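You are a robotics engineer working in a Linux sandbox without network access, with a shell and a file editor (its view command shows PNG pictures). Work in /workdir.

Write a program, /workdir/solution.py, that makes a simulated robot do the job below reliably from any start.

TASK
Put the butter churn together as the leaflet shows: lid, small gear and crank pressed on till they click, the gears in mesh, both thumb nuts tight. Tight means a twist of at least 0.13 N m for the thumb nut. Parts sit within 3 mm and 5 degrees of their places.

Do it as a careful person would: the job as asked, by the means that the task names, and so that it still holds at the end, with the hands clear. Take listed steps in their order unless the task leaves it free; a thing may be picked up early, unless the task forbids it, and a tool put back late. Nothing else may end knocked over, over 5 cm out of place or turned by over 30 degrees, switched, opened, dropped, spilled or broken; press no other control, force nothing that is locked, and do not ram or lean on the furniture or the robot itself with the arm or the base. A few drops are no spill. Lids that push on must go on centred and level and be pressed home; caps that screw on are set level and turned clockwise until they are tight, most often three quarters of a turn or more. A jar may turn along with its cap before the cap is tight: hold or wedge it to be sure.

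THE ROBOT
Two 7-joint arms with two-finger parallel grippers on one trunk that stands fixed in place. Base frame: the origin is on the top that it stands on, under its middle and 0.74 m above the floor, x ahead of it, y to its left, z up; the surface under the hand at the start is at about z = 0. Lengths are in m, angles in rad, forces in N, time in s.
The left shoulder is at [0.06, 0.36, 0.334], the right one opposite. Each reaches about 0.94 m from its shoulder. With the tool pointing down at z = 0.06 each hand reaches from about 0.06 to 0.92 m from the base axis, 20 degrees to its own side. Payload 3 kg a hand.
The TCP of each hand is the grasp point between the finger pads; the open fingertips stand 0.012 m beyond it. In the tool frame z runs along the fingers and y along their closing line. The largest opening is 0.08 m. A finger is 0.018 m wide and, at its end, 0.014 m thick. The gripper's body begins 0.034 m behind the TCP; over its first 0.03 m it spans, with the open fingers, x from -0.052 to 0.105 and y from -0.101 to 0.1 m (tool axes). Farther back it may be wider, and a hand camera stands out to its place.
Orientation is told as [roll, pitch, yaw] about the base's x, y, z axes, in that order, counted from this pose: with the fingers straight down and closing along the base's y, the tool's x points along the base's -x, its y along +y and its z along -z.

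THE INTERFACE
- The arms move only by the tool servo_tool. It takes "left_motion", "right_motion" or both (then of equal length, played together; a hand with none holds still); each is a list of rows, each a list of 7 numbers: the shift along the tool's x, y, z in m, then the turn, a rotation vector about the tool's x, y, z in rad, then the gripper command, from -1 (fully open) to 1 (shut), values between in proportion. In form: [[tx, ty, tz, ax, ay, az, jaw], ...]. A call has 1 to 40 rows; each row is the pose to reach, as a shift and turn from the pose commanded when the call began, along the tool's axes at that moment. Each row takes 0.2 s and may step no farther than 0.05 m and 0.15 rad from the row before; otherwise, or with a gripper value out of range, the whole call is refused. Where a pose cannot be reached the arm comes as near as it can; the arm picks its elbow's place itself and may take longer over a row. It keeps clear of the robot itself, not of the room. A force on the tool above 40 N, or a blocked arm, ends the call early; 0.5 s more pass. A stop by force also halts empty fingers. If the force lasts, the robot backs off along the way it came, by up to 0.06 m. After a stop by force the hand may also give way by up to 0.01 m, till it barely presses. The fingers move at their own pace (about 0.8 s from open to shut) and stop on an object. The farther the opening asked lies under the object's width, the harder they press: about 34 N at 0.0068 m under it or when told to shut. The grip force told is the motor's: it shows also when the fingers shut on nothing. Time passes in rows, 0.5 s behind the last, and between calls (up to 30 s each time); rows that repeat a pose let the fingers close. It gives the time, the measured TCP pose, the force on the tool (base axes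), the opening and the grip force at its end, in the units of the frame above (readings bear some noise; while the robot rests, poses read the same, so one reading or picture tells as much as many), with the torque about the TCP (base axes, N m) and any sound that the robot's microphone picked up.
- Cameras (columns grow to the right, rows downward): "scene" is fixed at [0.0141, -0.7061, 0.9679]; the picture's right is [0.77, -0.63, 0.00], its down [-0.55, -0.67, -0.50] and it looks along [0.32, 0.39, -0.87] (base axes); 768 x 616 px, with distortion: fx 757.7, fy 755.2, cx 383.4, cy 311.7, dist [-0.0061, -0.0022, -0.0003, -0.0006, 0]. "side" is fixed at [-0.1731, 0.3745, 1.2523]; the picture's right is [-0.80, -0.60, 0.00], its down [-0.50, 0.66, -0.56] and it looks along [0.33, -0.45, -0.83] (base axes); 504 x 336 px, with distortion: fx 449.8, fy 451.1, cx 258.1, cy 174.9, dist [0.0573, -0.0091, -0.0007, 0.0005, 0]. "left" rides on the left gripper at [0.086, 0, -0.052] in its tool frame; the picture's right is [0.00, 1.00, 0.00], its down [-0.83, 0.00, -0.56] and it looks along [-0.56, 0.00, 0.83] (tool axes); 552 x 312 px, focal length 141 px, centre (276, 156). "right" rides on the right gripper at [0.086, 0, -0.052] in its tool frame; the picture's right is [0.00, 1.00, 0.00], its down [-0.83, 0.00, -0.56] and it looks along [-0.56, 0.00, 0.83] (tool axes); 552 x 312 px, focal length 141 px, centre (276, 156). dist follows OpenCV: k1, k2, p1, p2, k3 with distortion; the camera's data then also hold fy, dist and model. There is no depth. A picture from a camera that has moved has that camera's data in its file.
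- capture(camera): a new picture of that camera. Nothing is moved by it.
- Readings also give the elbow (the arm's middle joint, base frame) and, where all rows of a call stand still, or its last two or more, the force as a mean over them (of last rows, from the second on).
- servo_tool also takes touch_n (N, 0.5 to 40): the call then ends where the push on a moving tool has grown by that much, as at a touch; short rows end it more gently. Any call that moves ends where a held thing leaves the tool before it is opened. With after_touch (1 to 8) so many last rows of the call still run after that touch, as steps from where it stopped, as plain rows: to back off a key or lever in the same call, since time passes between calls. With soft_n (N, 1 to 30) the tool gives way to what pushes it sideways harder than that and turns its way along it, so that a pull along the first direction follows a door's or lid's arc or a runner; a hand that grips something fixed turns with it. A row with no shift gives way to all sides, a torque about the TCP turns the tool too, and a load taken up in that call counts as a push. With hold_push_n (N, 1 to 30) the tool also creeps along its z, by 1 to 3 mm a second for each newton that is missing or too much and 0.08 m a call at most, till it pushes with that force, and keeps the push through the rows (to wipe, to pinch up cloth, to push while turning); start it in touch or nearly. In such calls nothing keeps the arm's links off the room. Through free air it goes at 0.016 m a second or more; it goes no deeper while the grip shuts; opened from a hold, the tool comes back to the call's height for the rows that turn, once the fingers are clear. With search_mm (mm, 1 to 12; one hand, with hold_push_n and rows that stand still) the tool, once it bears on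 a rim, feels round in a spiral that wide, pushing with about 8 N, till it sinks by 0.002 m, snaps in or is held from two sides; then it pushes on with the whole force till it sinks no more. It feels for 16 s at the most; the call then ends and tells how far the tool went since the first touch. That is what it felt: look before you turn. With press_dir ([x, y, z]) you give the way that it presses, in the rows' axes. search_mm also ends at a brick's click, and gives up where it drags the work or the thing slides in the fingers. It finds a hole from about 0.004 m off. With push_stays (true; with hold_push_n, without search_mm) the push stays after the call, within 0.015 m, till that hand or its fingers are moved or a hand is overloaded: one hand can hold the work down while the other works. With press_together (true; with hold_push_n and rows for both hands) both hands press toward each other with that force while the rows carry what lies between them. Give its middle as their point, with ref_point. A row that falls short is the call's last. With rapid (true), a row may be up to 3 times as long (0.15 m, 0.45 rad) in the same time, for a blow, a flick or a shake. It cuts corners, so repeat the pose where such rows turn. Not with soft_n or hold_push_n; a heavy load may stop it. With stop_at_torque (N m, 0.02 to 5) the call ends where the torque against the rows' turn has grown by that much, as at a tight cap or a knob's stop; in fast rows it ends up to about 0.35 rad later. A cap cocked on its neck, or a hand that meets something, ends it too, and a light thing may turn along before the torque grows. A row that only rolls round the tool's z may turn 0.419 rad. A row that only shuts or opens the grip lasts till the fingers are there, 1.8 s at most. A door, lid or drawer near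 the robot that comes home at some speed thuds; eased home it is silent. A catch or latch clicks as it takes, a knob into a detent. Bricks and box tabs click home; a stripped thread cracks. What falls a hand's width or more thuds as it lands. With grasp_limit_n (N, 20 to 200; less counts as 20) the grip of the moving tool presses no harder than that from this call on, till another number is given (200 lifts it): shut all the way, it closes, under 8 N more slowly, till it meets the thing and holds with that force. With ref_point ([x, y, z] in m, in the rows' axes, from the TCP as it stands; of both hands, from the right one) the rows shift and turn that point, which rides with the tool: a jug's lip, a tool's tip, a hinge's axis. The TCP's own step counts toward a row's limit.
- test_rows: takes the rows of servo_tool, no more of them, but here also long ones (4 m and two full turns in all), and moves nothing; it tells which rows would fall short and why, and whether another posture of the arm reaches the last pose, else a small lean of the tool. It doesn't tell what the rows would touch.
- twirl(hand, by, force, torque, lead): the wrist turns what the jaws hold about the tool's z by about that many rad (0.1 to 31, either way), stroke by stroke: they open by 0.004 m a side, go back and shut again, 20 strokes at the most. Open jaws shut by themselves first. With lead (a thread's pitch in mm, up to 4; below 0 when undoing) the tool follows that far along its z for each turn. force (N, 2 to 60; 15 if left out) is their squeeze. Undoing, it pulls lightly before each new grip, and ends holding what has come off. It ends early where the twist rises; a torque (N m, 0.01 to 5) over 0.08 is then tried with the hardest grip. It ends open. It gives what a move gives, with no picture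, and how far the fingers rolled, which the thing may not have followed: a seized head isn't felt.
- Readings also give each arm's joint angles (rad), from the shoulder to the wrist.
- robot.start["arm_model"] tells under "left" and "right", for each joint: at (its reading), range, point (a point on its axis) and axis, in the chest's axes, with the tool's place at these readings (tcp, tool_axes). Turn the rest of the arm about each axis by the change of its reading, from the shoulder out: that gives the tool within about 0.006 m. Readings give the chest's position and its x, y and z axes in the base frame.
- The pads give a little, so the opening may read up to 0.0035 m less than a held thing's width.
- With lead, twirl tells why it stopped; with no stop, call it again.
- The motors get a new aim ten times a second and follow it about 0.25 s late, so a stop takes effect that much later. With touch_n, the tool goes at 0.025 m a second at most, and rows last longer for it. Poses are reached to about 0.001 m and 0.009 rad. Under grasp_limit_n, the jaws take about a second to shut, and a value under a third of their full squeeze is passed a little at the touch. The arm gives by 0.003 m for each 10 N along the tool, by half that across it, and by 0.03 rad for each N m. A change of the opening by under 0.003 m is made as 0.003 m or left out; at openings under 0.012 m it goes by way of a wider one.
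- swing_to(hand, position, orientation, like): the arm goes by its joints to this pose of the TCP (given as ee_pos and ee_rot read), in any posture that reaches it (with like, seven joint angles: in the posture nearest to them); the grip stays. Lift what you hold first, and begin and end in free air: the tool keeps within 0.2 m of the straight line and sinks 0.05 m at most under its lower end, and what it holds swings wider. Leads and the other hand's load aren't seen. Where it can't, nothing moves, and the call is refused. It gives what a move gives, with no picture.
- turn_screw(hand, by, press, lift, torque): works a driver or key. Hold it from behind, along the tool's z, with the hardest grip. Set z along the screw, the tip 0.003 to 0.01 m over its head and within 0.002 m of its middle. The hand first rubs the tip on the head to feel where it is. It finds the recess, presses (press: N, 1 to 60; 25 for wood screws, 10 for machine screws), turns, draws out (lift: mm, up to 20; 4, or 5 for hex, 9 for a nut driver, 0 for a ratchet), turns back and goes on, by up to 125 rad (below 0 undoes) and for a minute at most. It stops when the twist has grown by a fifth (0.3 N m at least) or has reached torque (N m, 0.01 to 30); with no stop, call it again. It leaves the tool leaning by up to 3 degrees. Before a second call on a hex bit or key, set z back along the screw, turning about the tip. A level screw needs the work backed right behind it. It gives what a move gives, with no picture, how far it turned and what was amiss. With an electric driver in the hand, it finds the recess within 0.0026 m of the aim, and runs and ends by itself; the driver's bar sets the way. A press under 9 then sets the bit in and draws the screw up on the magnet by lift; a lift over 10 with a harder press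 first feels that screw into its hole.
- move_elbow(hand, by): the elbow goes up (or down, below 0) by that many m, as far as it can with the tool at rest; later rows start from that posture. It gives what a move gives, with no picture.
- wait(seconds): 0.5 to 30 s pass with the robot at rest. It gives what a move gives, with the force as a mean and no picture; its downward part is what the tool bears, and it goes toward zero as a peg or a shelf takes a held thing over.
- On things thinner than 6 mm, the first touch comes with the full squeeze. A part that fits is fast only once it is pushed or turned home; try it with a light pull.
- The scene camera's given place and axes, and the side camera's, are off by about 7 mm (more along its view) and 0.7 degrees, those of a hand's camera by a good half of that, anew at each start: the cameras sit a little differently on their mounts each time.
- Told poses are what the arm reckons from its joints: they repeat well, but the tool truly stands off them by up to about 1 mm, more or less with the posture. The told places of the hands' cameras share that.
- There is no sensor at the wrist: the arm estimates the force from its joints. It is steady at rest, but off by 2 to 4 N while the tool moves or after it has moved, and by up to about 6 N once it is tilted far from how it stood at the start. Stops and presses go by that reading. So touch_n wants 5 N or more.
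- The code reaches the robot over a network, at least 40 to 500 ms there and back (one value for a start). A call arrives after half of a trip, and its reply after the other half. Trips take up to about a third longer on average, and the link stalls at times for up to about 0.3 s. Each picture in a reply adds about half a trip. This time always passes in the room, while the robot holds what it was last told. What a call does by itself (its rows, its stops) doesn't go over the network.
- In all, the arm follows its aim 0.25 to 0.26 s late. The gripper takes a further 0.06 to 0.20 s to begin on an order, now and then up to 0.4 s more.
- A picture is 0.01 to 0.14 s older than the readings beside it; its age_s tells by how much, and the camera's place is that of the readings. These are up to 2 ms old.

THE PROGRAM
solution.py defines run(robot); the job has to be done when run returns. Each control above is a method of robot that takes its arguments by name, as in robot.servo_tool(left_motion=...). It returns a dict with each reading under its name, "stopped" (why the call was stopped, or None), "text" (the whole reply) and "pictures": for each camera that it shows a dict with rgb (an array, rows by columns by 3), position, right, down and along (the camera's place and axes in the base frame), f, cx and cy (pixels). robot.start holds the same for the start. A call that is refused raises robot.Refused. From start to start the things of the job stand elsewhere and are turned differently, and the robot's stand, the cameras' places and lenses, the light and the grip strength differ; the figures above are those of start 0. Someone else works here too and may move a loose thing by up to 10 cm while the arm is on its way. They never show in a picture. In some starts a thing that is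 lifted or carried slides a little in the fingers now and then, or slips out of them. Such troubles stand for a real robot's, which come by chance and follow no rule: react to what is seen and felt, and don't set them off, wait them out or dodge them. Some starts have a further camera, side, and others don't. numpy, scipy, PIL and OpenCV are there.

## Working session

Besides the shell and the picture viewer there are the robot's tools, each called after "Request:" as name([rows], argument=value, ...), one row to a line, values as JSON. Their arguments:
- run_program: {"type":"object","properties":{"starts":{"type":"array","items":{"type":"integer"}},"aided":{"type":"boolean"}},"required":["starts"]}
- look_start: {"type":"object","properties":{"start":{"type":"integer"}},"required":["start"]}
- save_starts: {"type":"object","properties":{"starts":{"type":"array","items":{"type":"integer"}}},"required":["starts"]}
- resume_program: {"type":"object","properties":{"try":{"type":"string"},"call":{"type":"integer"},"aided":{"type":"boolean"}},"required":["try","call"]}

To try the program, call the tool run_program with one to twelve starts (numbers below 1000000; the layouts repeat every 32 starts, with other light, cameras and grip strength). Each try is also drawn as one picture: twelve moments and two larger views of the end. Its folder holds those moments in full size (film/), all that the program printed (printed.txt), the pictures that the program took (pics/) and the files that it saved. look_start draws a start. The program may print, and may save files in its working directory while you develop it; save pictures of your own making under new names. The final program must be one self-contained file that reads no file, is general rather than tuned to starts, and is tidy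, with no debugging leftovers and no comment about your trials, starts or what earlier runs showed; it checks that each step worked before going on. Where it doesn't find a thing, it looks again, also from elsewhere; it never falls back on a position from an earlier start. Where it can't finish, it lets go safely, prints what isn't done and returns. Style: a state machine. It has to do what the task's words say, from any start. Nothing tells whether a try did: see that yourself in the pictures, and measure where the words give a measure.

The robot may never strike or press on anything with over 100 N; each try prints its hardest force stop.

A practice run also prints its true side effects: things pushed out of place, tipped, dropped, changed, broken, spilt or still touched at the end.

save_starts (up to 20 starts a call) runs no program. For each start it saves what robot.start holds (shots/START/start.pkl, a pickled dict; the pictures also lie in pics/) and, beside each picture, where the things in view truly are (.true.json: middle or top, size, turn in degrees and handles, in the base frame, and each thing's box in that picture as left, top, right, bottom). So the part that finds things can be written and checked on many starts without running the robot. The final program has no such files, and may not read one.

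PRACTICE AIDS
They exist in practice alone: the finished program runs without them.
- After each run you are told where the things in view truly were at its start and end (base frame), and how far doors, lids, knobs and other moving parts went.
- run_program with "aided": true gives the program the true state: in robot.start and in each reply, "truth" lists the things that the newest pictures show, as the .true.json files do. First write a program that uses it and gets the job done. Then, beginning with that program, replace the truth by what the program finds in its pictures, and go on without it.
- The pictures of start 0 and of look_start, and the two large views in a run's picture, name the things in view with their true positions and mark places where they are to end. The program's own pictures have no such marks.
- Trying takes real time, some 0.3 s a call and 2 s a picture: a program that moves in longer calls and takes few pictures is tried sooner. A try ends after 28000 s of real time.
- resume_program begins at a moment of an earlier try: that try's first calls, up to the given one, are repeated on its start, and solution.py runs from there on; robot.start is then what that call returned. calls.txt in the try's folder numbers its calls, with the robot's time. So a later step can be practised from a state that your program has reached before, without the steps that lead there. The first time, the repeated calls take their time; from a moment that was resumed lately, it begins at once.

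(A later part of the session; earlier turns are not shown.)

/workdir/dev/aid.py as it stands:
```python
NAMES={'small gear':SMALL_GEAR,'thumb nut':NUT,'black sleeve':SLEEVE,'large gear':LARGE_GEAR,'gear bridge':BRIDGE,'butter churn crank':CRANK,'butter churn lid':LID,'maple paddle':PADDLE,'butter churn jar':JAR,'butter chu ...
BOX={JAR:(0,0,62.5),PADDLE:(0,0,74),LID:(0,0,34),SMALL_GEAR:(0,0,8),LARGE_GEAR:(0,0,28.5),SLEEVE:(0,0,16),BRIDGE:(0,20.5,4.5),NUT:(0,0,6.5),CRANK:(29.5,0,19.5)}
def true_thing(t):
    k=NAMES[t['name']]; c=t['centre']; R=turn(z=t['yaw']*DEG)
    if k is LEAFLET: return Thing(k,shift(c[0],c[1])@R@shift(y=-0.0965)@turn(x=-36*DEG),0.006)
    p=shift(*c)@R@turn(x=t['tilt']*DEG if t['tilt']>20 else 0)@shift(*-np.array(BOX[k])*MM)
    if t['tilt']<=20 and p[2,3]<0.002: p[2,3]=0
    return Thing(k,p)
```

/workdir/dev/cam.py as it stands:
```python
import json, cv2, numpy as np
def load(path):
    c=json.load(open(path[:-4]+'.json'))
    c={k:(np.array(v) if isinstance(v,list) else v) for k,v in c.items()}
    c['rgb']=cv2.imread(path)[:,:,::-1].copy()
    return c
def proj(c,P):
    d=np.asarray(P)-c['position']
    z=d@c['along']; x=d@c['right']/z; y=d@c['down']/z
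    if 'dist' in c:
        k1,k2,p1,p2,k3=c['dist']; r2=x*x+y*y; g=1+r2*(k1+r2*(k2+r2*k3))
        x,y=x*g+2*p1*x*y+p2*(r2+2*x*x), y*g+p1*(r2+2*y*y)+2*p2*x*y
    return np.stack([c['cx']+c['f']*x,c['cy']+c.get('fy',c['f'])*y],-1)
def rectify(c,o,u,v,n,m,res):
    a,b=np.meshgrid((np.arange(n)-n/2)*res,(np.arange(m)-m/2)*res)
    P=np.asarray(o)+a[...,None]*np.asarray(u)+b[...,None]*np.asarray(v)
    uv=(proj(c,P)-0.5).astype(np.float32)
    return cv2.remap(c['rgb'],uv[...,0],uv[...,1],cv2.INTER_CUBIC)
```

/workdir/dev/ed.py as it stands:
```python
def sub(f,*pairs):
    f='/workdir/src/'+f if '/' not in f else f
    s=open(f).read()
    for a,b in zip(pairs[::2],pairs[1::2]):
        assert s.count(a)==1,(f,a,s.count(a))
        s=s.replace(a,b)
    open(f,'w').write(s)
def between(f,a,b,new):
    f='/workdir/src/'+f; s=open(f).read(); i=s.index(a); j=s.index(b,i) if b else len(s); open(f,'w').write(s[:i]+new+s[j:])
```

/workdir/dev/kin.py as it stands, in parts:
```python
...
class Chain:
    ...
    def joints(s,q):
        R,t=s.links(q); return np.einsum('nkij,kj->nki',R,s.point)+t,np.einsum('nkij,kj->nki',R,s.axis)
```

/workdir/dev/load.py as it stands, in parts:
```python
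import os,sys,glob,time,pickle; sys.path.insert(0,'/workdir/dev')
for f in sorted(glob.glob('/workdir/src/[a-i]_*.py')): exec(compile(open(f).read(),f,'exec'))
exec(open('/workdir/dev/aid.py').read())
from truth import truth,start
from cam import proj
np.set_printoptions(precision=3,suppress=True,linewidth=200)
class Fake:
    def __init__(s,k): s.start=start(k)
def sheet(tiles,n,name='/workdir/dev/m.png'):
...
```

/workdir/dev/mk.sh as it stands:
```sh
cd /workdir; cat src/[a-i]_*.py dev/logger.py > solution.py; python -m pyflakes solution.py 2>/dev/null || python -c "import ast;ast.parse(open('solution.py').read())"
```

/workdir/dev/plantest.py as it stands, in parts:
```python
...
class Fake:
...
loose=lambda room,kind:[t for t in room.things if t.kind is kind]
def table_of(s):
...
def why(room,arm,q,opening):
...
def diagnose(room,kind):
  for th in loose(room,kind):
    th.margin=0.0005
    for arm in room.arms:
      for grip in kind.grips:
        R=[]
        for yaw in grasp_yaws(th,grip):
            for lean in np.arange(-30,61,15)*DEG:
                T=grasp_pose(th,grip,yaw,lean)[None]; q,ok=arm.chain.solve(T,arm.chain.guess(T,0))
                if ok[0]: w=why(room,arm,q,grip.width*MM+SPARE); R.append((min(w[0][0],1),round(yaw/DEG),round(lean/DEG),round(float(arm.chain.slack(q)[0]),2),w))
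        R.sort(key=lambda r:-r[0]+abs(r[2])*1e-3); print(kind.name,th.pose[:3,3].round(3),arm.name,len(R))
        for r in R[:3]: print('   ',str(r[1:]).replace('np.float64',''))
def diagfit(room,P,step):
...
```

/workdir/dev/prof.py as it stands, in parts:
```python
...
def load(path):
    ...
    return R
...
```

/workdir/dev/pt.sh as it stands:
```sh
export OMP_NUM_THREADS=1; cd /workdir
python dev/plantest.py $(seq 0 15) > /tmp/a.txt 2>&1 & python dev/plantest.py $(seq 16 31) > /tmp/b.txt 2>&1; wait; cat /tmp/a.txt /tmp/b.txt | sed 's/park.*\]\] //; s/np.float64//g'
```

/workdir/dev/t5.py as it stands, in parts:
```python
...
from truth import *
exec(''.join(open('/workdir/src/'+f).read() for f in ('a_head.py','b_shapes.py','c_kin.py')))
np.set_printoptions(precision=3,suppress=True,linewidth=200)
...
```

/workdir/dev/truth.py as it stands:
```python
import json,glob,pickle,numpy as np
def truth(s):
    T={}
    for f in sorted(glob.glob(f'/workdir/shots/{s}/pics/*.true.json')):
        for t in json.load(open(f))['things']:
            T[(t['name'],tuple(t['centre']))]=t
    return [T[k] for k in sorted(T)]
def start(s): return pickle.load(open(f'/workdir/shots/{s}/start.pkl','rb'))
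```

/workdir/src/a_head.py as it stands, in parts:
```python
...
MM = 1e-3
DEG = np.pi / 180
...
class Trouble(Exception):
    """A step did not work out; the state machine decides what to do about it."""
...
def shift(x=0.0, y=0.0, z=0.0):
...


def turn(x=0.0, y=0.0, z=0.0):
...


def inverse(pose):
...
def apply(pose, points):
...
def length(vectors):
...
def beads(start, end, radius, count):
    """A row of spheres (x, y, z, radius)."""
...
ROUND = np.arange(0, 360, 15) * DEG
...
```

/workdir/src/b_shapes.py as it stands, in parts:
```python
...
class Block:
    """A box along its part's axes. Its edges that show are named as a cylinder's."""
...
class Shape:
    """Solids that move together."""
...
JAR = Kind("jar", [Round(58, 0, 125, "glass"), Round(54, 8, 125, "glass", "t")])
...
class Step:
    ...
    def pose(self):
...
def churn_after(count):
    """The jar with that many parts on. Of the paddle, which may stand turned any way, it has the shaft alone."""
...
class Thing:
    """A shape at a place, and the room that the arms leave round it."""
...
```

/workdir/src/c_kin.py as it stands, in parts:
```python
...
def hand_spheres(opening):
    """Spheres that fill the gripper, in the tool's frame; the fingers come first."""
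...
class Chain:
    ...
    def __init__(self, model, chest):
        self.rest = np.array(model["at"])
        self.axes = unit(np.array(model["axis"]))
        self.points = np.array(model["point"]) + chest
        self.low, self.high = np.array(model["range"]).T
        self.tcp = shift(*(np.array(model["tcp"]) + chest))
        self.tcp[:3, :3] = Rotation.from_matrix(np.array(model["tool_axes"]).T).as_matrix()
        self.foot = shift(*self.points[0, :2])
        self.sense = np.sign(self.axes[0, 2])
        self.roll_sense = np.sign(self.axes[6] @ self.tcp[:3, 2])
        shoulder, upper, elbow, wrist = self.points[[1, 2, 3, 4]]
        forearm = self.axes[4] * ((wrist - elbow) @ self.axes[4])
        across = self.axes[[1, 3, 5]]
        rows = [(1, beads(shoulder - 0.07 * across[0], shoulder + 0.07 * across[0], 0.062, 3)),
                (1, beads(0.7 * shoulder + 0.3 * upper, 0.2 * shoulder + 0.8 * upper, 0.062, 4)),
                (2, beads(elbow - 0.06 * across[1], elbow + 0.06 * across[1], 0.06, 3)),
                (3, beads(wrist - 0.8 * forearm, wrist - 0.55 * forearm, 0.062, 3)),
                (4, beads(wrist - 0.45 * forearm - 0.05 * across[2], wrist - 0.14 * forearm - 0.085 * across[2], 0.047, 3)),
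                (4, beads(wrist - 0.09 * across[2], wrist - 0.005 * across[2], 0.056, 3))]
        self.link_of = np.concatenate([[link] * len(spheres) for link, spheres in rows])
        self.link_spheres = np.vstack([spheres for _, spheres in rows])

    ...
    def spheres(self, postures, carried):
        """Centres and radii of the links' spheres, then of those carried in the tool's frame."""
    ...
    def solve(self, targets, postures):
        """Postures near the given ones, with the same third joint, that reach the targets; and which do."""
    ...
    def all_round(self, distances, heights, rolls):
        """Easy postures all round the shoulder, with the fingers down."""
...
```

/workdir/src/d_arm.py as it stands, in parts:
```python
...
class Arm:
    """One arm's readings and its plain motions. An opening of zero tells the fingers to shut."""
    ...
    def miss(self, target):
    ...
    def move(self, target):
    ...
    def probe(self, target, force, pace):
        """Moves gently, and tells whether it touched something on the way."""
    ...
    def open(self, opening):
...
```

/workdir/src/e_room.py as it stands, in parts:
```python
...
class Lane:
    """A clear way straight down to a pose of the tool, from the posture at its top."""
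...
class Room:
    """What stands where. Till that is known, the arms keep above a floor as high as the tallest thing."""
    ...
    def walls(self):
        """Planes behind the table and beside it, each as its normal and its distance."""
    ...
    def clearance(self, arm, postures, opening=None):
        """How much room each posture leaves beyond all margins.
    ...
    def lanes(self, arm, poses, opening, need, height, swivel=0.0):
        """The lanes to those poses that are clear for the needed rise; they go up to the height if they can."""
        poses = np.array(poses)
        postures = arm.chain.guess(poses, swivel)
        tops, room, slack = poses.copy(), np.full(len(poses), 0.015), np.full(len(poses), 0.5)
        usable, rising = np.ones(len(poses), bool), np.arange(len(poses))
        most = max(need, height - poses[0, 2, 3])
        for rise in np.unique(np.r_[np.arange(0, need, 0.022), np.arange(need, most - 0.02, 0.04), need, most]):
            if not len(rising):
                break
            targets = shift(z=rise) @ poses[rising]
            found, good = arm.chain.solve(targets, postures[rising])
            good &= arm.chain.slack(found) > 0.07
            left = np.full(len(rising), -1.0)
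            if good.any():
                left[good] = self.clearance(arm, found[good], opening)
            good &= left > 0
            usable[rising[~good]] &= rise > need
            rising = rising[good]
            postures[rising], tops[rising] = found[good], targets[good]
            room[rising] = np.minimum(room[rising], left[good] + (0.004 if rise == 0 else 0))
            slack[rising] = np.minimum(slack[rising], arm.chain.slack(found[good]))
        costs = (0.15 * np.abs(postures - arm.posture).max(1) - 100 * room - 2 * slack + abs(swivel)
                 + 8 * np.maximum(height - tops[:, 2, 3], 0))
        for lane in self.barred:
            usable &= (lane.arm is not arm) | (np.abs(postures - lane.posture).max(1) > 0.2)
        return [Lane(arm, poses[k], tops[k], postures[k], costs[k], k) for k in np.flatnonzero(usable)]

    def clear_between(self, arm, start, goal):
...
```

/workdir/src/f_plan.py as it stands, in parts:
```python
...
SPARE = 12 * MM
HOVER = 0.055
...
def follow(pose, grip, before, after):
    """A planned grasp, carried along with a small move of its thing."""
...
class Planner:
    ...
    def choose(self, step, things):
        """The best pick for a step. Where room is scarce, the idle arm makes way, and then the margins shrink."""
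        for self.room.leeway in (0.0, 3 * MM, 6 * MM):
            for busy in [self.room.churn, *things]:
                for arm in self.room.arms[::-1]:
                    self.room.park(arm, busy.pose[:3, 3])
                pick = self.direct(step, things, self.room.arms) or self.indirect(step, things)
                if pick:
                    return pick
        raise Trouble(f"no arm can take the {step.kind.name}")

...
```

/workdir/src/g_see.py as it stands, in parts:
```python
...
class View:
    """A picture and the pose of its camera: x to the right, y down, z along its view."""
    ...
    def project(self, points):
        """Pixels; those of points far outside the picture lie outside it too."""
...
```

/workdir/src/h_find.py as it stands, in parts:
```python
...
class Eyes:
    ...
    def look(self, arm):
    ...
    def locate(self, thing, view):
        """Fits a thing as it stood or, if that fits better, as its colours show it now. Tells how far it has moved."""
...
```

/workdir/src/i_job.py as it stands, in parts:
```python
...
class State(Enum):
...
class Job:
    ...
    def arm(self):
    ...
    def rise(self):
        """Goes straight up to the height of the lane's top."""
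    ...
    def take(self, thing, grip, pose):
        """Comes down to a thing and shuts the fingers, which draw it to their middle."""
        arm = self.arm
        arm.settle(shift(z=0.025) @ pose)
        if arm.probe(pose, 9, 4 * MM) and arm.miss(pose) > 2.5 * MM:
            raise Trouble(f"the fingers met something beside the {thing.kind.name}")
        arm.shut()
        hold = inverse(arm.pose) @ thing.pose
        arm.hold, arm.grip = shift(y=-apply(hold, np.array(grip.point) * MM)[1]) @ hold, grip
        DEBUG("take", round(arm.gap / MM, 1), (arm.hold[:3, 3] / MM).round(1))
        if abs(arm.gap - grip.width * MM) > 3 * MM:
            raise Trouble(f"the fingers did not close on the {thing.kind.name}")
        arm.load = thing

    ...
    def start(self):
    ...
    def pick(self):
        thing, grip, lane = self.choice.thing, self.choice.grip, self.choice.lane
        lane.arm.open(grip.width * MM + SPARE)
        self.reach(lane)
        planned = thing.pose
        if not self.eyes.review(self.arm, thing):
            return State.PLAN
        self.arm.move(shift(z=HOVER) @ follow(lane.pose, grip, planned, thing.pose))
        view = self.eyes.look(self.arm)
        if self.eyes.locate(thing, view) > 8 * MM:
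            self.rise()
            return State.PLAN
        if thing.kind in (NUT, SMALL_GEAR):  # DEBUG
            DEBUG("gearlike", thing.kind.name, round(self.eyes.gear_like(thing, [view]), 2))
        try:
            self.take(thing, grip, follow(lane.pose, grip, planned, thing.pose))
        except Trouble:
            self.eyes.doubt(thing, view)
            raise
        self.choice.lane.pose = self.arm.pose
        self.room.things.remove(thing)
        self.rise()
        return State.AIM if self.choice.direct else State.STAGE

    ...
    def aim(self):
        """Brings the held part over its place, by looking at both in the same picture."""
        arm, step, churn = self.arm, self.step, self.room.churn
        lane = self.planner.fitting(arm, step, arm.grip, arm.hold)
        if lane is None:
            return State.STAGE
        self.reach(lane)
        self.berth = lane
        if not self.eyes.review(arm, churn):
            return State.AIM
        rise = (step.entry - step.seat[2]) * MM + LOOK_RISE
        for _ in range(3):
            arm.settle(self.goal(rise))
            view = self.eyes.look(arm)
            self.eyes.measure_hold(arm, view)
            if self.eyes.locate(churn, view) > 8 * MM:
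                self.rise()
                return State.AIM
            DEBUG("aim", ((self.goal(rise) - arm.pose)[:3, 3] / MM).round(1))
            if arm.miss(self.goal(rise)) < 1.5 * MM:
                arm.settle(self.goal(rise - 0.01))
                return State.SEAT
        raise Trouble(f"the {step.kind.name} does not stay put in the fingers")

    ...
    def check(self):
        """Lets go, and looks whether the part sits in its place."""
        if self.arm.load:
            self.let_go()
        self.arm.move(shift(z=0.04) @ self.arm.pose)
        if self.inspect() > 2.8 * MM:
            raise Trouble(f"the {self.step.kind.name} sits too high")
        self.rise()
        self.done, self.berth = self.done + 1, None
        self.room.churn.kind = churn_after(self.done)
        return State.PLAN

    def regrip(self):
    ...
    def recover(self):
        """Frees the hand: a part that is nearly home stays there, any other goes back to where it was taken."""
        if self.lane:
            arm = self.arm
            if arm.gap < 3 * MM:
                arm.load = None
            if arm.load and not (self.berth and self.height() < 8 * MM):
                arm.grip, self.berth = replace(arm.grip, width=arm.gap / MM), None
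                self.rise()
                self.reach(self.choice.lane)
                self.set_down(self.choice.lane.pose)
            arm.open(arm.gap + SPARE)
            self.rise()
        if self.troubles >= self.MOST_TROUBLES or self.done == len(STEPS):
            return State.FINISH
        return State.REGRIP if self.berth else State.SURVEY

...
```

```bash
cd /workdir && cat > /tmp/e7.py <<'EOF'
exec(open('/workdir/dev/ed.py').read())
sub('i_job.py',
'''        self.arm.move(shift(z=HOVER) @ follow(lane.pose, grip, planned, thing.pose))
        view = self.eyes.look(self.arm)
        if self.eyes.locate(thing, view) > 8 * MM:
            self.rise()
            return State.PLAN
''','''        for _ in range(3):
            self.arm.move(shift(z=HOVER) @ follow(lane.pose, grip, planned, thing.pose))
            view = self.eyes.look(self.arm)
            way = self.eyes.locate(thing, view)
            if way > 8 * MM:
                self.rise()
                return State.PLAN
            if way < 2.5 * MM:
                break
''',
'''        if arm.probe(pose, 9, 4 * MM) and arm.miss(pose) > 2.5 * MM:
            raise Trouble(f"the fingers met something beside the {thing.kind.name}")
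''','''        touched = arm.probe(pose, 9, 4 * MM)
        if arm.miss(pose) > (2.5 if touched else 4) * MM:
            raise Trouble(f"the hand did not get down to the {thing.kind.name}")
''',
'''            arm = self.arm
            if arm.gap < 3 * MM:
                arm.load = None
''','''            arm = self.arm
            if arm.load and arm.gap < 3 * MM:
                arm.load = None
            else:
                self.room.barred.append(self.lane)
''',
'''        self.room.churn.kind = churn_after(self.done)
        return State.PLAN
''','''        self.room.churn.kind, self.room.barred = churn_after(self.done), []
        return State.PLAN
''',
'''            arm.open(arm.gap + SPARE)
            self.rise()
''','''            arm.open(arm.gap + SPARE)
            self.rise()
            self.lane = None
''')
sub('e_room.py',
'''        for lane in self.barred:
            usable &= (lane.arm is not arm) | (np.abs(postures - lane.posture).max(1) > 0.2)
        return [Lane(arm, poses[k], tops[k], postures[k], costs[k], k) for k in np.flatnonzero(usable)]
''','''        usable &= self.setbacks(arm, postures) < 2
        return [Lane(arm, poses[k], tops[k], postures[k], costs[k], k) for k in np.flatnonzero(usable)]

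    def setbacks(self, arm, postures):
        """How often things have gone wrong in such postures; it counts double if the hand was rolled alike, too."""
        alike = [np.abs(postures - lane.posture) < 0.2 for lane in self.barred if lane.arm is arm]
        return sum(joints[:, :6].all(1) * (1 + joints[:, 6]) for joints in alike)
''')
sub('f_plan.py','''        raise Trouble(f"no arm can take''','''        self.room.barred = []
        raise Trouble(f"no arm can take''')
EOF
python /tmp/e7.py; bash dev/mk.sh; time timeout 570 bash dev/pt.sh
```

```text
0: padL lidL smaR~(-0,-0) smaL larR~(-0,-0) larL sleL sleL briR~(15,15) briL thuR~(-0,-0) thuL[3.9] thuR~(-0,-0) thuL[4.2] craR~(-30,51) craL  12s
noroute left [((23.9), 'pedR', 71), ((29.5), 'other', 71), ((78.7), 'churn', 20)] [((10.7), 'mast', 62), ((70.5), 'pedL', 14), ((79.9), 'wall0', 6)] [ 1.33  0.31  0.    1.79 -0.    1.04 -0.46] [ 2.39 -0.49  0.    2.78 -0.66  1.38 -0.7 ]
noroute left [((23.9), 'pedR', 71), ((29.5), 'other', 71), ((78.7), 'churn', 20)] [((12.2), 'mast', 62), ((43.2), 'pedL', 14), ((76.4), 'wall0', 6)] [ 1.33  0.31  0.    1.79 -0.    1.04 -0.46] [ 2.23 -0.51  0.    2.91 -0.57  1.04 -0.81]
1: padR~(-0,-0) padL<1,3> lidL smaL larL sleR~(-0,-0) sleL X X sleL~(45,45)<4,4> sleL briL thuR~(-0,-0) thuL[1.8] thuR~(45,45) thuL[1.6] craL~(-30,51) craL  35s
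2: padL lidL smaL larL sleL sleL briL~(-15,-15) briL thuR[5.2] thuR[5.2] craR~(-0,60) craR  6s
3: padL lidL smaR larL sleL sleR~(-15,-15)<2,2> sleR briL thuL[5.0] thuL~(30,30) thuL[5.2] craR~(-0,60) craR  8s
4: padL lidR smaR larL sleL sleL briR thuR[5.2] thuR~(-15,-15) thuR[5.0] craR~(-30,51) craR  6s
5: padL lidL smaR larR sleR sleL~(15,15) sleL briL~(15,15) briL thuL[5.0] thuL~(30,30) thuL[5.0]<3,2> craL~(-30,51) craL  6s
6: padL lidL smaL larL sleL sleR~(-15,-15) sleR briL~(-8,-8)!3 briL thuR~(30,30) thuL[5.0] thuL~(45,45) thuL[5.0] craR~(45,-36) craL  7s
7: padL lidL smaL<3,3> larL~(-15,-15)<3,2> larL<1,3> FAIL no arm can take the sleeve 65s
8: padL lidL smaR larL sleL sleL briL~(30,30) briL thuR[5.0] thuR~(-15,-15) thuR[5.2] craR~(-30,51) craR  5s
9: padL lidR smaL larL sleL sleL briR~(-15,-15) briR thuR[5.2] thuR~(52,52)!6 thuR[5.2] craR~(-0,60) craR  6s
10: padL lidR~(-0,-0) lidL smaL larL sleL sleL briR~(-15,-15) briL thuR~(-0,-0) thuL[3.9] thuR~(-15,-15) thuL[5.0] craR~(-30,51) craL  7s
11: padL lidR~(-0,-0) lidL smaL~(15,15) smaL larL sleL sleL briL~(15,15) briL thuR~(-0,-0) thuL[3.9] thuR~(-15,-15) thuL[3.9] craR~(-0,60) craR  8s
12: padL lidL smaL larL sleR FAIL no arm can take the sleeve 5s
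13: padL lidR~(-0,-0) lidL smaL larR~(-0,-0) larL sleL sleL~(-15,-15) sleL briR~(-0,-0) briL thuR~(-0,-0) thuL[5.0] thuR~(45,45) thuL[3.9] craR~(-30,51) craR  14s
14: padL lidR smaR~(45,45) smaR larR sleL sleL~(-15,-15) sleL briR~(45,45) briR thuR[3.9] thuR~(-15,-15) thuR[5.2] craR~(-30,51) craR  11s
15: padR lidR smaR larR sleL sleR briL<2,2> thuR[5.2] thuL~(45,45)<2,3> thuL[5.2] craR~(30,52) craR  11s
16: padL lidR smaL larL sleL sleL briL thuR[5.2] thuR~(30,30) thuR[5.2] craR~(-15,58) craR  6s
17: padL lidR smaL larL sleL sleL briL~(45,45) briL thuR~(30,30) thuR[5.5] thuR~(30,30) thuR[5.5] craR~(45,-36) craR  6s
18: padL lidR~(-0,-0) lidL smaL~(15,15) smaL larL sleL sleR~(-15,-15) sleL briL~(-15,-15) briL thuR~(-0,-0) thuL[4.2] thuR~(15,15) thuL[4.2] craR~(45,-36) craL  8s
19: padR lidL smaL larR~(-15,-15) larR sleL sleR~(-15,-15) sleR briL thuL~(15,15)<1,3> thuL[5.0] thuL~(-15,-15) thuL[5.0] craR~(-30,51) craR  8s
20: padR lidR smaL~(15,15) smaL<3,1> larL sleL sleR~(-0,-0) sleL briL thuL[5.0] thuR~(-0,-0) thuL[5.0] craR~(-30,51) craR  10s
21: padR~(-0,-0) padL lidL smaL larR~(-0,-0) larL sleL<2,3> sleL~(30,30) sleL briL~(15,15) briL thuR~(-0,-0) thuL[4.2] thuL~(30,30)<2,2> thuL[4.2] craR~(-0,60) craL  13s
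22: padL~(45,45) padL lidR smaR larL sleL sleR briR thuR[5.2] thuR[5.0] craR~(-30,51) craR  6s
23: padL lidR smaR larR sleL sleR briL thuR[5.5] thuL~(-15,-15) thuL[5.2] craR~(-30,51) craR  5s
24: padL lidR smaR~(-15,-15) smaR larR sleL sleL briL~(-15,-15) briL thuL[3.9] thuR[5.5] craR~(-15,58)<2,2> craR  7s
25: padL lidR~(-0,-0) lidL smaL larL sleL sleL briL<2,2> thuR~(30,30) thuL[4.5] thuR~(45,45) thuL[4.5] craR~(-30,51) craL  6s
26: padL<1,4> lidR~(-0,-0)<2,2> lidL smaL larL sleR~(-0,-0)<4,4> sleL sleL~(15,15) sleL briL<2,3> thuR~(-0,-0)<2,2> thuL[2.1] thuL~(15,15) thuL[1.6] craR~(-15,58) craL  25s
27: padL lidR~(-0,-0) lidL smaL larL sleL sleL briR~(30,30) briL thuR~(-15,-15) thuL[5.0] thuR~(30,30) thuL[5.0] craR~(-30,51) craL  6s
28: padL~(15,15) padL lidL smaR larR sleL sleR briL thuL~(30,30)<1,3> thuL[5.0] thuL~(45,45) thuL[5.2] craR~(-30,51) craR  6s
29: padL~(-0,-0)!6 padL lidL!6 X X X X X X LOOP  211s
30: padL lidL smaL larL sleL sleL briR~(-0,-0) briL thuR~(-0,-0) thuL[3.9] thuR~(-0,-0) thuL[3.9] craR~(-0,60) craL  7s
31: padL lidL smaL larL sleL sleL~(-15,-15) sleL briL~(30,30) briL thuR~(-0,-0) thuL[4.2] thuR~(-0,-0) thuL[4.2] craR~(45,-36) craR  8s
real	5m36.873s
user	9m2.834s
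sys	0m0.539s
```

```bash
cd /workdir && export OMP_NUM_THREADS=1; (WHY=2 timeout 280 python dev/plantest.py 7 > /tmp/a.txt 2>&1; WHY=1 timeout 200 python dev/plantest.py 12 >> /tmp/a.txt 2>&1) & WHY=1 timeout 400 python dev/plantest.py 29 > /tmp/b.txt 2>&1; wait; cat /tmp/a.txt /tmp/b.txt | sed 's/np.float64//g' | cut -c1-330; python - <<'EOF'
exec(open('/workdir/dev/load.py').read())
for k in (12,29): print([(t['name'][-6:],t['centre'][:2]) for t in truth(k)])
EOF
```

```text
right parks [ 0.26 -0.66  0.    1.93 -0.    1.87 -0.  ]
left parks [ 0.59  0.48  0.08  1.33 -0.04  1.33  0.67]
churn [ 0.261 -0.306  0.   ]
fit left
    (-60, 0.5, [(((-31.9), 'other', 16), 0.89), (((-31.9), 'other', 71), 0.97)])
    (-45, 0.5, [(((-31.9), 'other', 16), 0.89), (((-14.9), 'other', 71), 0.97)])
    (-30, 0.5, [(((-31.9), 'other', 16), 0.89), (((-14.4), 'other', 80), 0.97)])
    (30, 0.5, [(((-31.9), 'other', 16), 0.07), (((-28.9), 'other', 80), 0.1)])
fit right
    (-75, 0, [((-999, 'ik', 0), 0.0), ((-999, 'ik', 0), 0.0)])
    (-75, 0.5, [((-999, 'ik', 0), 0.0), ((-999, 'ik', 0), 0.0)])
    (-75, -0.5, [((-999, 'ik', 0), 0.0), ((-999, 'ik', 0), 0.0)])
    (-60, 0, [((-999, 'ik', 0), 0.0), ((-999, 'ik', 0), 0.0)])
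7: park [[0.62, -0.06, 0.36], [0.35, -0.28, 0.62]] padL lidL smaL<3,3> larL~(-15,-15)<3,2> larL<1,3> FAIL no arm can take the sleeve 65s
right parks [-0.52  0.07  0.    1.22  0.    1.85 -0.  ]
left parks [-0.52  0.07  0.    1.22 -0.    1.85  1.57]
sleeve [ 0.494 -0.011  0.   ] left 164
    (135, 0, 0.43, [((-8.5), 'churn', 79), ((1.2), 'leaflet', 49), ((5.9), 'sleeve', 20)])
    (30, 30, 1.05, [((-8.6), 'churn', 80), ((-3.5), 'leaflet', 35), ((5.8), 'sleeve', 19)])
    (45, 15, 0.97, [((-10.7), 'churn', 61), ((-5.4), 'leaflet', 35), ((5.9), 'sleeve', 19)])
sleeve [ 0.494 -0.011  0.   ] right 164
    (135, 0, 0.87, [((-8.5), 'churn', 79), ((1.2), 'leaflet', 49), ((5.9), 'sleeve', 20)])
    (30, 30, 0.96, [((-8.6), 'churn', 80), ((-3.5), 'leaflet', 35), ((5.8), 'sleeve', 27)])
    (45, 15, 1.08, [((-10.8), 'churn', 61), ((-5.3), 'leaflet', 35), ((5.9), 'sleeve', 19)])
12: park [[0.53, 0.63, 0.62], [0.53, -0.63, 0.62]] padL lidL smaL larL sleR FAIL no arm can take the sleeve 7s
right parks [ 0.26 -0.66  0.    1.93 -0.    1.87 -0.  ]
left parks [ 0.26 -0.66  0.    1.93  0.    1.87  1.57]
29: park [[0.35, 0.28, 0.62], [0.35, -0.28, 0.62]] padL~(-0,-0)!6 padL lidL!6 X X X X X X LOOP  223s
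[('sleeve', [0.219, 0.093]), ('sleeve', [0.494, -0.011]), (' crank', [0.162, -0.063]), ('rn jar', [0.397, 0.008]), ('eaflet', [0.629, 0.085]), ('rn lid', [0.432, -0.156]), ('bridge', [0.309, -0.171]), ('e gear', [0.416, 0.169]), ('paddle', [0.389, 0.42]), ('l gear', [0.279, 0.026]), ('mb nut', [0.298, -0.286]), ('mb nut', [0.398, -0.332])]
[('sleeve', [0.068, 0.112]), ('sleeve', [0.117, -0.088]), (' crank', [0.782, -0.42]), ('rn jar', [0.244, -0.298]), ('eaflet', [0.608, 0.012]), ('rn lid', [0.54, -0.218]), ('bridge', [0.43, -0.33]), ('e gear', [0.213, -0.146]), ('paddle', [0.4, -0.138]), ('l gear', [0.292, -0.049]), ('mb nut', [0.363, -0.259]), ('mb nut', [0.643, -0.309])]
```

```bash
cd /workdir && cat > /tmp/v.py <<'EOF'
import sys; ks=sys.argv[1:]; sys.argv=sys.argv[:1]
exec(open('/workdir/dev/plantest.py').read())
np.set_printoptions(precision=2,suppress=True,linewidth=200)
for s in map(int,ks):
    rb=Fake(s); arms=[Arm(rb,n) for n in ('left','right')]; room=Room(arms); (cx,cy,yaw,hx,hy)=table_of(s)
    room.table=Thing(Shape(Block((-hx/MM,hx/MM),(-hy/MM,hy/MM),(-30,0))),shift(cx,cy)@turn(z=yaw)); room.floor=0; room.things=[true_thing(t) for t in truth(s)]
    jar=loose(room,JAR)[0].pose[:3,3]
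    print(s,'yaw',round(yaw/DEG),'wall dist L',[round(o-n@arms[0].chain.foot[:3,3],2) for n,o in room.walls()],'R',[round(o-n@arms[1].chain.foot[:3,3],2) for n,o in room.walls()],'jar r',[round(length(jar-a.chain.foot[:3,3]),3) for a in arms])
EOF
python /tmp/v.py $(seq 0 31) | sed 's/np.float64//g'
```

```text
0 yaw 0 wall dist L [(0.76), (0.22), (1.43)] R [(0.76), (0.94), (0.71)] jar r [(0.637), (0.201)]
1 yaw 45 wall dist L [(0.26), (0.27), (1.33)] R [(0.77), (0.78), (0.82)] jar r [(0.602), (0.176)]
2 yaw 0 wall dist L [(0.75), (0.24), (1.43)] R [(0.75), (0.96), (0.71)] jar r [(0.705), (0.363)]
3 yaw 45 wall dist L [(0.28), (0.3), (1.37)] R [(0.79), (0.81), (0.86)] jar r [(0.549), (0.34)]
4 yaw 2 wall dist L [(0.74), (0.2), (1.47)] R [(0.76), (0.92), (0.75)] jar r [(0.429), (0.455)]
5 yaw 0 wall dist L [(0.75), (0.52), (1.13)] R [(0.75), (1.24), (0.41)] jar r [(0.456), (0.548)]
6 yaw 0 wall dist L [(0.7), (0.34), (1.28)] R [(0.7), (1.06), (0.56)] jar r [(0.473), (0.287)]
7 yaw 45 wall dist L [(0.27), (0.13), (1.44)] R [(0.78), (0.64), (0.93)] jar r [(0.696), (0.208)]
8 yaw 0 wall dist L [(0.7), (0.3), (1.34)] R [(0.7), (1.02), (0.62)] jar r [(0.616), (0.412)]
9 yaw 0 wall dist L [(0.74), (0.26), (1.39)] R [(0.74), (0.98), (0.67)] jar r [(0.655), (0.407)]
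10 yaw 0 wall dist L [(0.75), (0.28), (1.39)] R [(0.75), (1.0), (0.67)] jar r [(0.61), (0.275)]
11 yaw 1 wall dist L [(0.74), (0.25), (1.39)] R [(0.76), (0.97), (0.67)] jar r [(0.601), (0.29)]
12 yaw 0 wall dist L [(0.7), (0.47), (1.19)] R [(0.7), (1.19), (0.47)] jar r [(0.487), (0.499)]
13 yaw 45 wall dist L [(0.26), (0.18), (1.45)] R [(0.77), (0.69), (0.93)] jar r [(0.596), (0.275)]
14 yaw 0 wall dist L [(0.74), (0.21), (1.43)] R [(0.74), (0.93), (0.71)] jar r [(0.746), (0.406)]
15 yaw 0 wall dist L [(0.71), (0.34), (1.28)] R [(0.71), (1.06), (0.56)] jar r [(0.363), (0.398)]
16 yaw 0 wall dist L [(0.75), (0.33), (1.34)] R [(0.75), (1.05), (0.62)] jar r [(0.612), (0.353)]
17 yaw 1 wall dist L [(0.7), (0.26), (1.38)] R [(0.71), (0.98), (0.66)] jar r [(0.565), (0.32)]
18 yaw 45 wall dist L [(0.25), (0.2), (1.45)] R [(0.76), (0.71), (0.94)] jar r [(0.561), (0.255)]
19 yaw 0 wall dist L [(0.7), (0.46), (1.18)] R [(0.7), (1.18), (0.46)] jar r [(0.494), (0.516)]
20 yaw 45 wall dist L [(0.26), (0.22), (1.34)] R [(0.77), (0.73), (0.84)] jar r [(0.535), (0.348)]
21 yaw 45 wall dist L [(0.29), (0.31), (1.36)] R [(0.8), (0.81), (0.85)] jar r [(0.595), (0.245)]
22 yaw 45 wall dist L [(0.26), (0.21), (1.44)] R [(0.77), (0.72), (0.93)] jar r [(0.607), (0.406)]
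23 yaw 1 wall dist L [(0.74), (0.37), (1.32)] R [(0.75), (1.09), (0.6)] jar r [(0.578), (0.413)]
24 yaw 1 wall dist L [(0.75), (0.31), (1.35)] R [(0.76), (1.03), (0.63)] jar r [(0.568), (0.345)]
25 yaw 0 wall dist L [(0.76), (0.22), (1.44)] R [(0.76), (0.94), (0.72)] jar r [(0.541), (0.213)]
26 yaw 45 wall dist L [(0.28), (0.22), (1.46)] R [(0.78), (0.73), (0.95)] jar r [(0.584), (0.177)]
27 yaw -1 wall dist L [(0.76), (0.24), (1.44)] R [(0.76), (0.96), (0.72)] jar r [(0.663), (0.263)]
28 yaw 1 wall dist L [(0.7), (0.46), (1.19)] R [(0.71), (1.17), (0.47)] jar r [(0.406), (0.396)]
29 yaw 45 wall dist L [(0.27), (0.24), (1.44)] R [(0.78), (0.75), (0.93)] jar r [(0.683), (0.194)]
30 yaw 45 wall dist L [(0.27), (0.18), (1.45)] R [(0.77), (0.69), (0.94)] jar r [(0.659), (0.204)]
31 yaw 0 wall dist L [(0.74), (0.22), (1.44)] R [(0.74), (0.94), (0.72)] jar r [(0.551), (0.279)]
```

```bash
cd /workdir && cat > /tmp/v.py <<'EOF'
import sys; ks=sys.argv[1:]; sys.argv=sys.argv[:1]
exec(open('/workdir/dev/plantest.py').read())
np.set_printoptions(precision=2,suppress=True,linewidth=200)
for s in map(int,ks):
    rb=Fake(s); arms=[Arm(rb,n) for n in ('left','right')]; room=Room(arms); (cx,cy,yaw,hx,hy)=table_of(s)
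    room.table=Thing(Shape(Block((-hx/MM,hx/MM),(-hy/MM,hy/MM),(-30,0))),shift(cx,cy)@turn(z=yaw)); room.floor=0; room.things=[true_thing(t) for t in truth(s)]
    for a in arms[::-1]:
        T=a.pose.copy(); T[2,3]=max(T[2,3],0.36); a.parked=a.posture=a.chain.solve(T[None],a.posture)[0][0]; print(a.name,a.posture,a.pose[:3,3])
    arm=arms[1]; self=room; x, y = (self.table.pose - arm.chain.foot)[:2, 3]; print(np.arctan2(y,x))
    P=arm.chain.all_round((0.3, 0.42, 0.54), (0.62,), ROUND[[0]])
    for q in P[(P[:,0]<-1)&(P[:,0]>-1.9)]:
        way = np.linspace(np.r_[arm.chain.sense * np.arctan2(y, x), q[1:]], q, 30); c=self.clearance(arm,way,0.08)
        print(q,c[-1].round(3),c.min().round(3),c.argmin(),why(room,arm,way[c.argmin()],0.08)[:1])
EOF
python /tmp/v.py 29 | sed 's/np.float64//g'
```

```text
right [-0.52 -0.61  0.01  2.58  0.01  1.17 -0.51] [ 0.37 -0.53  0.33]
left [ 0.7   0.37  0.07  1.46 -0.03  1.32  0.77] [ 0.55 -0.1   0.37]
0.5331549663481734
[-1.83 -0.66  0.    1.93 -0.    1.87 -0.  ] 0.037 0.03 5 [((74.9), 'other', 48)]
[-1.83 -0.33  0.    1.67 -0.    1.8  -0.  ] 0.032 -0.047 0 [((-46.9), 'other', 27)]
[-1.83  0.07  0.    1.22 -0.    1.85 -0.  ] 0.062 -0.06 2 [((-60.4), 'other', 27)]
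[-1.57 -0.66  0.    1.93 -0.    1.87 -0.  ] 0.036 0.03 17 [((120.7), 'mast', 9)]
[-1.57 -0.33  0.    1.67 -0.    1.8  -0.  ] 0.037 -0.047 0 [((-46.9), 'other', 27)]
[-1.57  0.07  0.    1.22 -0.    1.85 -0.  ] 0.074 -0.069 2 [((-68.8), 'other', 27)]
[-1.31 -0.66  0.    1.93 -0.    1.87 -0.  ] 0.037 0.03 1 [((53.2), 'other', 27)]
[-1.31 -0.33  0.    1.67 -0.    1.8  -0.  ] 0.032 -0.047 0 [((-46.9), 'other', 27)]
[-1.31  0.07  0.    1.22 -0.    1.85 -0.  ] 0.062 -0.071 2 [((-70.5), 'other', 27)]
[-1.05 -0.66  0.    1.93 -0.    1.87 -0.  ] 0.04 0.03 10 [((104.0), 'other', 48)]
[-1.05 -0.33  0.    1.67 -0.    1.8  -0.  ] 0.041 -0.048 1 [((-47.6), 'other', 27)]
[-1.05  0.07  0.    1.22 -0.    1.85 -0.  ] 0.045 -0.063 2 [((-63.1), 'other', 27)]
```

```bash
cd /workdir && python - <<'EOF'
exec(open('/workdir/dev/ed.py').read())
sub('c_kin.py',"across = self.axes[[1, 3, 5]]","across = self.axes[[1, 3, 5]] * self.sense",
"""beads(wrist - 0.45 * forearm - 0.05 * across[2], wrist - 0.14 * forearm - 0.085 * across[2], 0.047, 3)""","""beads(wrist - 0.45 * forearm + 0.05 * across[2], wrist - 0.14 * forearm + 0.085 * across[2], 0.047, 3)""",
"beads(wrist - 0.09 * across[2], wrist - 0.005 * across[2], 0.056, 3)","beads(wrist + 0.09 * across[2], wrist + 0.005 * across[2], 0.056, 3)")
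EOF
cat > /tmp/v.py <<'EOF'
exec(open('/workdir/dev/load.py').read())
tiles=[]
for k,c in ((0,'side'),(7,'scene'),(11,'side'),(13,'side'),(5,'side'),(20,'side'),(3,'side'),(9,'side')):
    rb=Fake(k); arms=[Arm(rb,n) for n in ('left','right')]; room=Room(arms)
    if c not in rb.start['pictures']: continue
    v=View(rb.start['pictures'][c],room); im=cv2.resize(v.rgb[...,::-1],(756,504)); s=np.array([756,504])/v.size
    for a in arms:
        C,R=a.chain.spheres(a.posture,hand_spheres(.08)[-4:])
        for p,r in zip(C[0],R):
            z=apply(inverse(v.pose),p)[2]
            if z>0.15: cv2.circle(im,tuple((v.project(p)*s).astype(int).tolist()),int(r/z*v.focal[0]*s[0]),(0,0,255) if a.name=='left' else (255,0,0),1)
    tiles.append(im)
sheet(tiles[:4],2)
EOF
python /tmp/v.py
```

```text
(no output)
```

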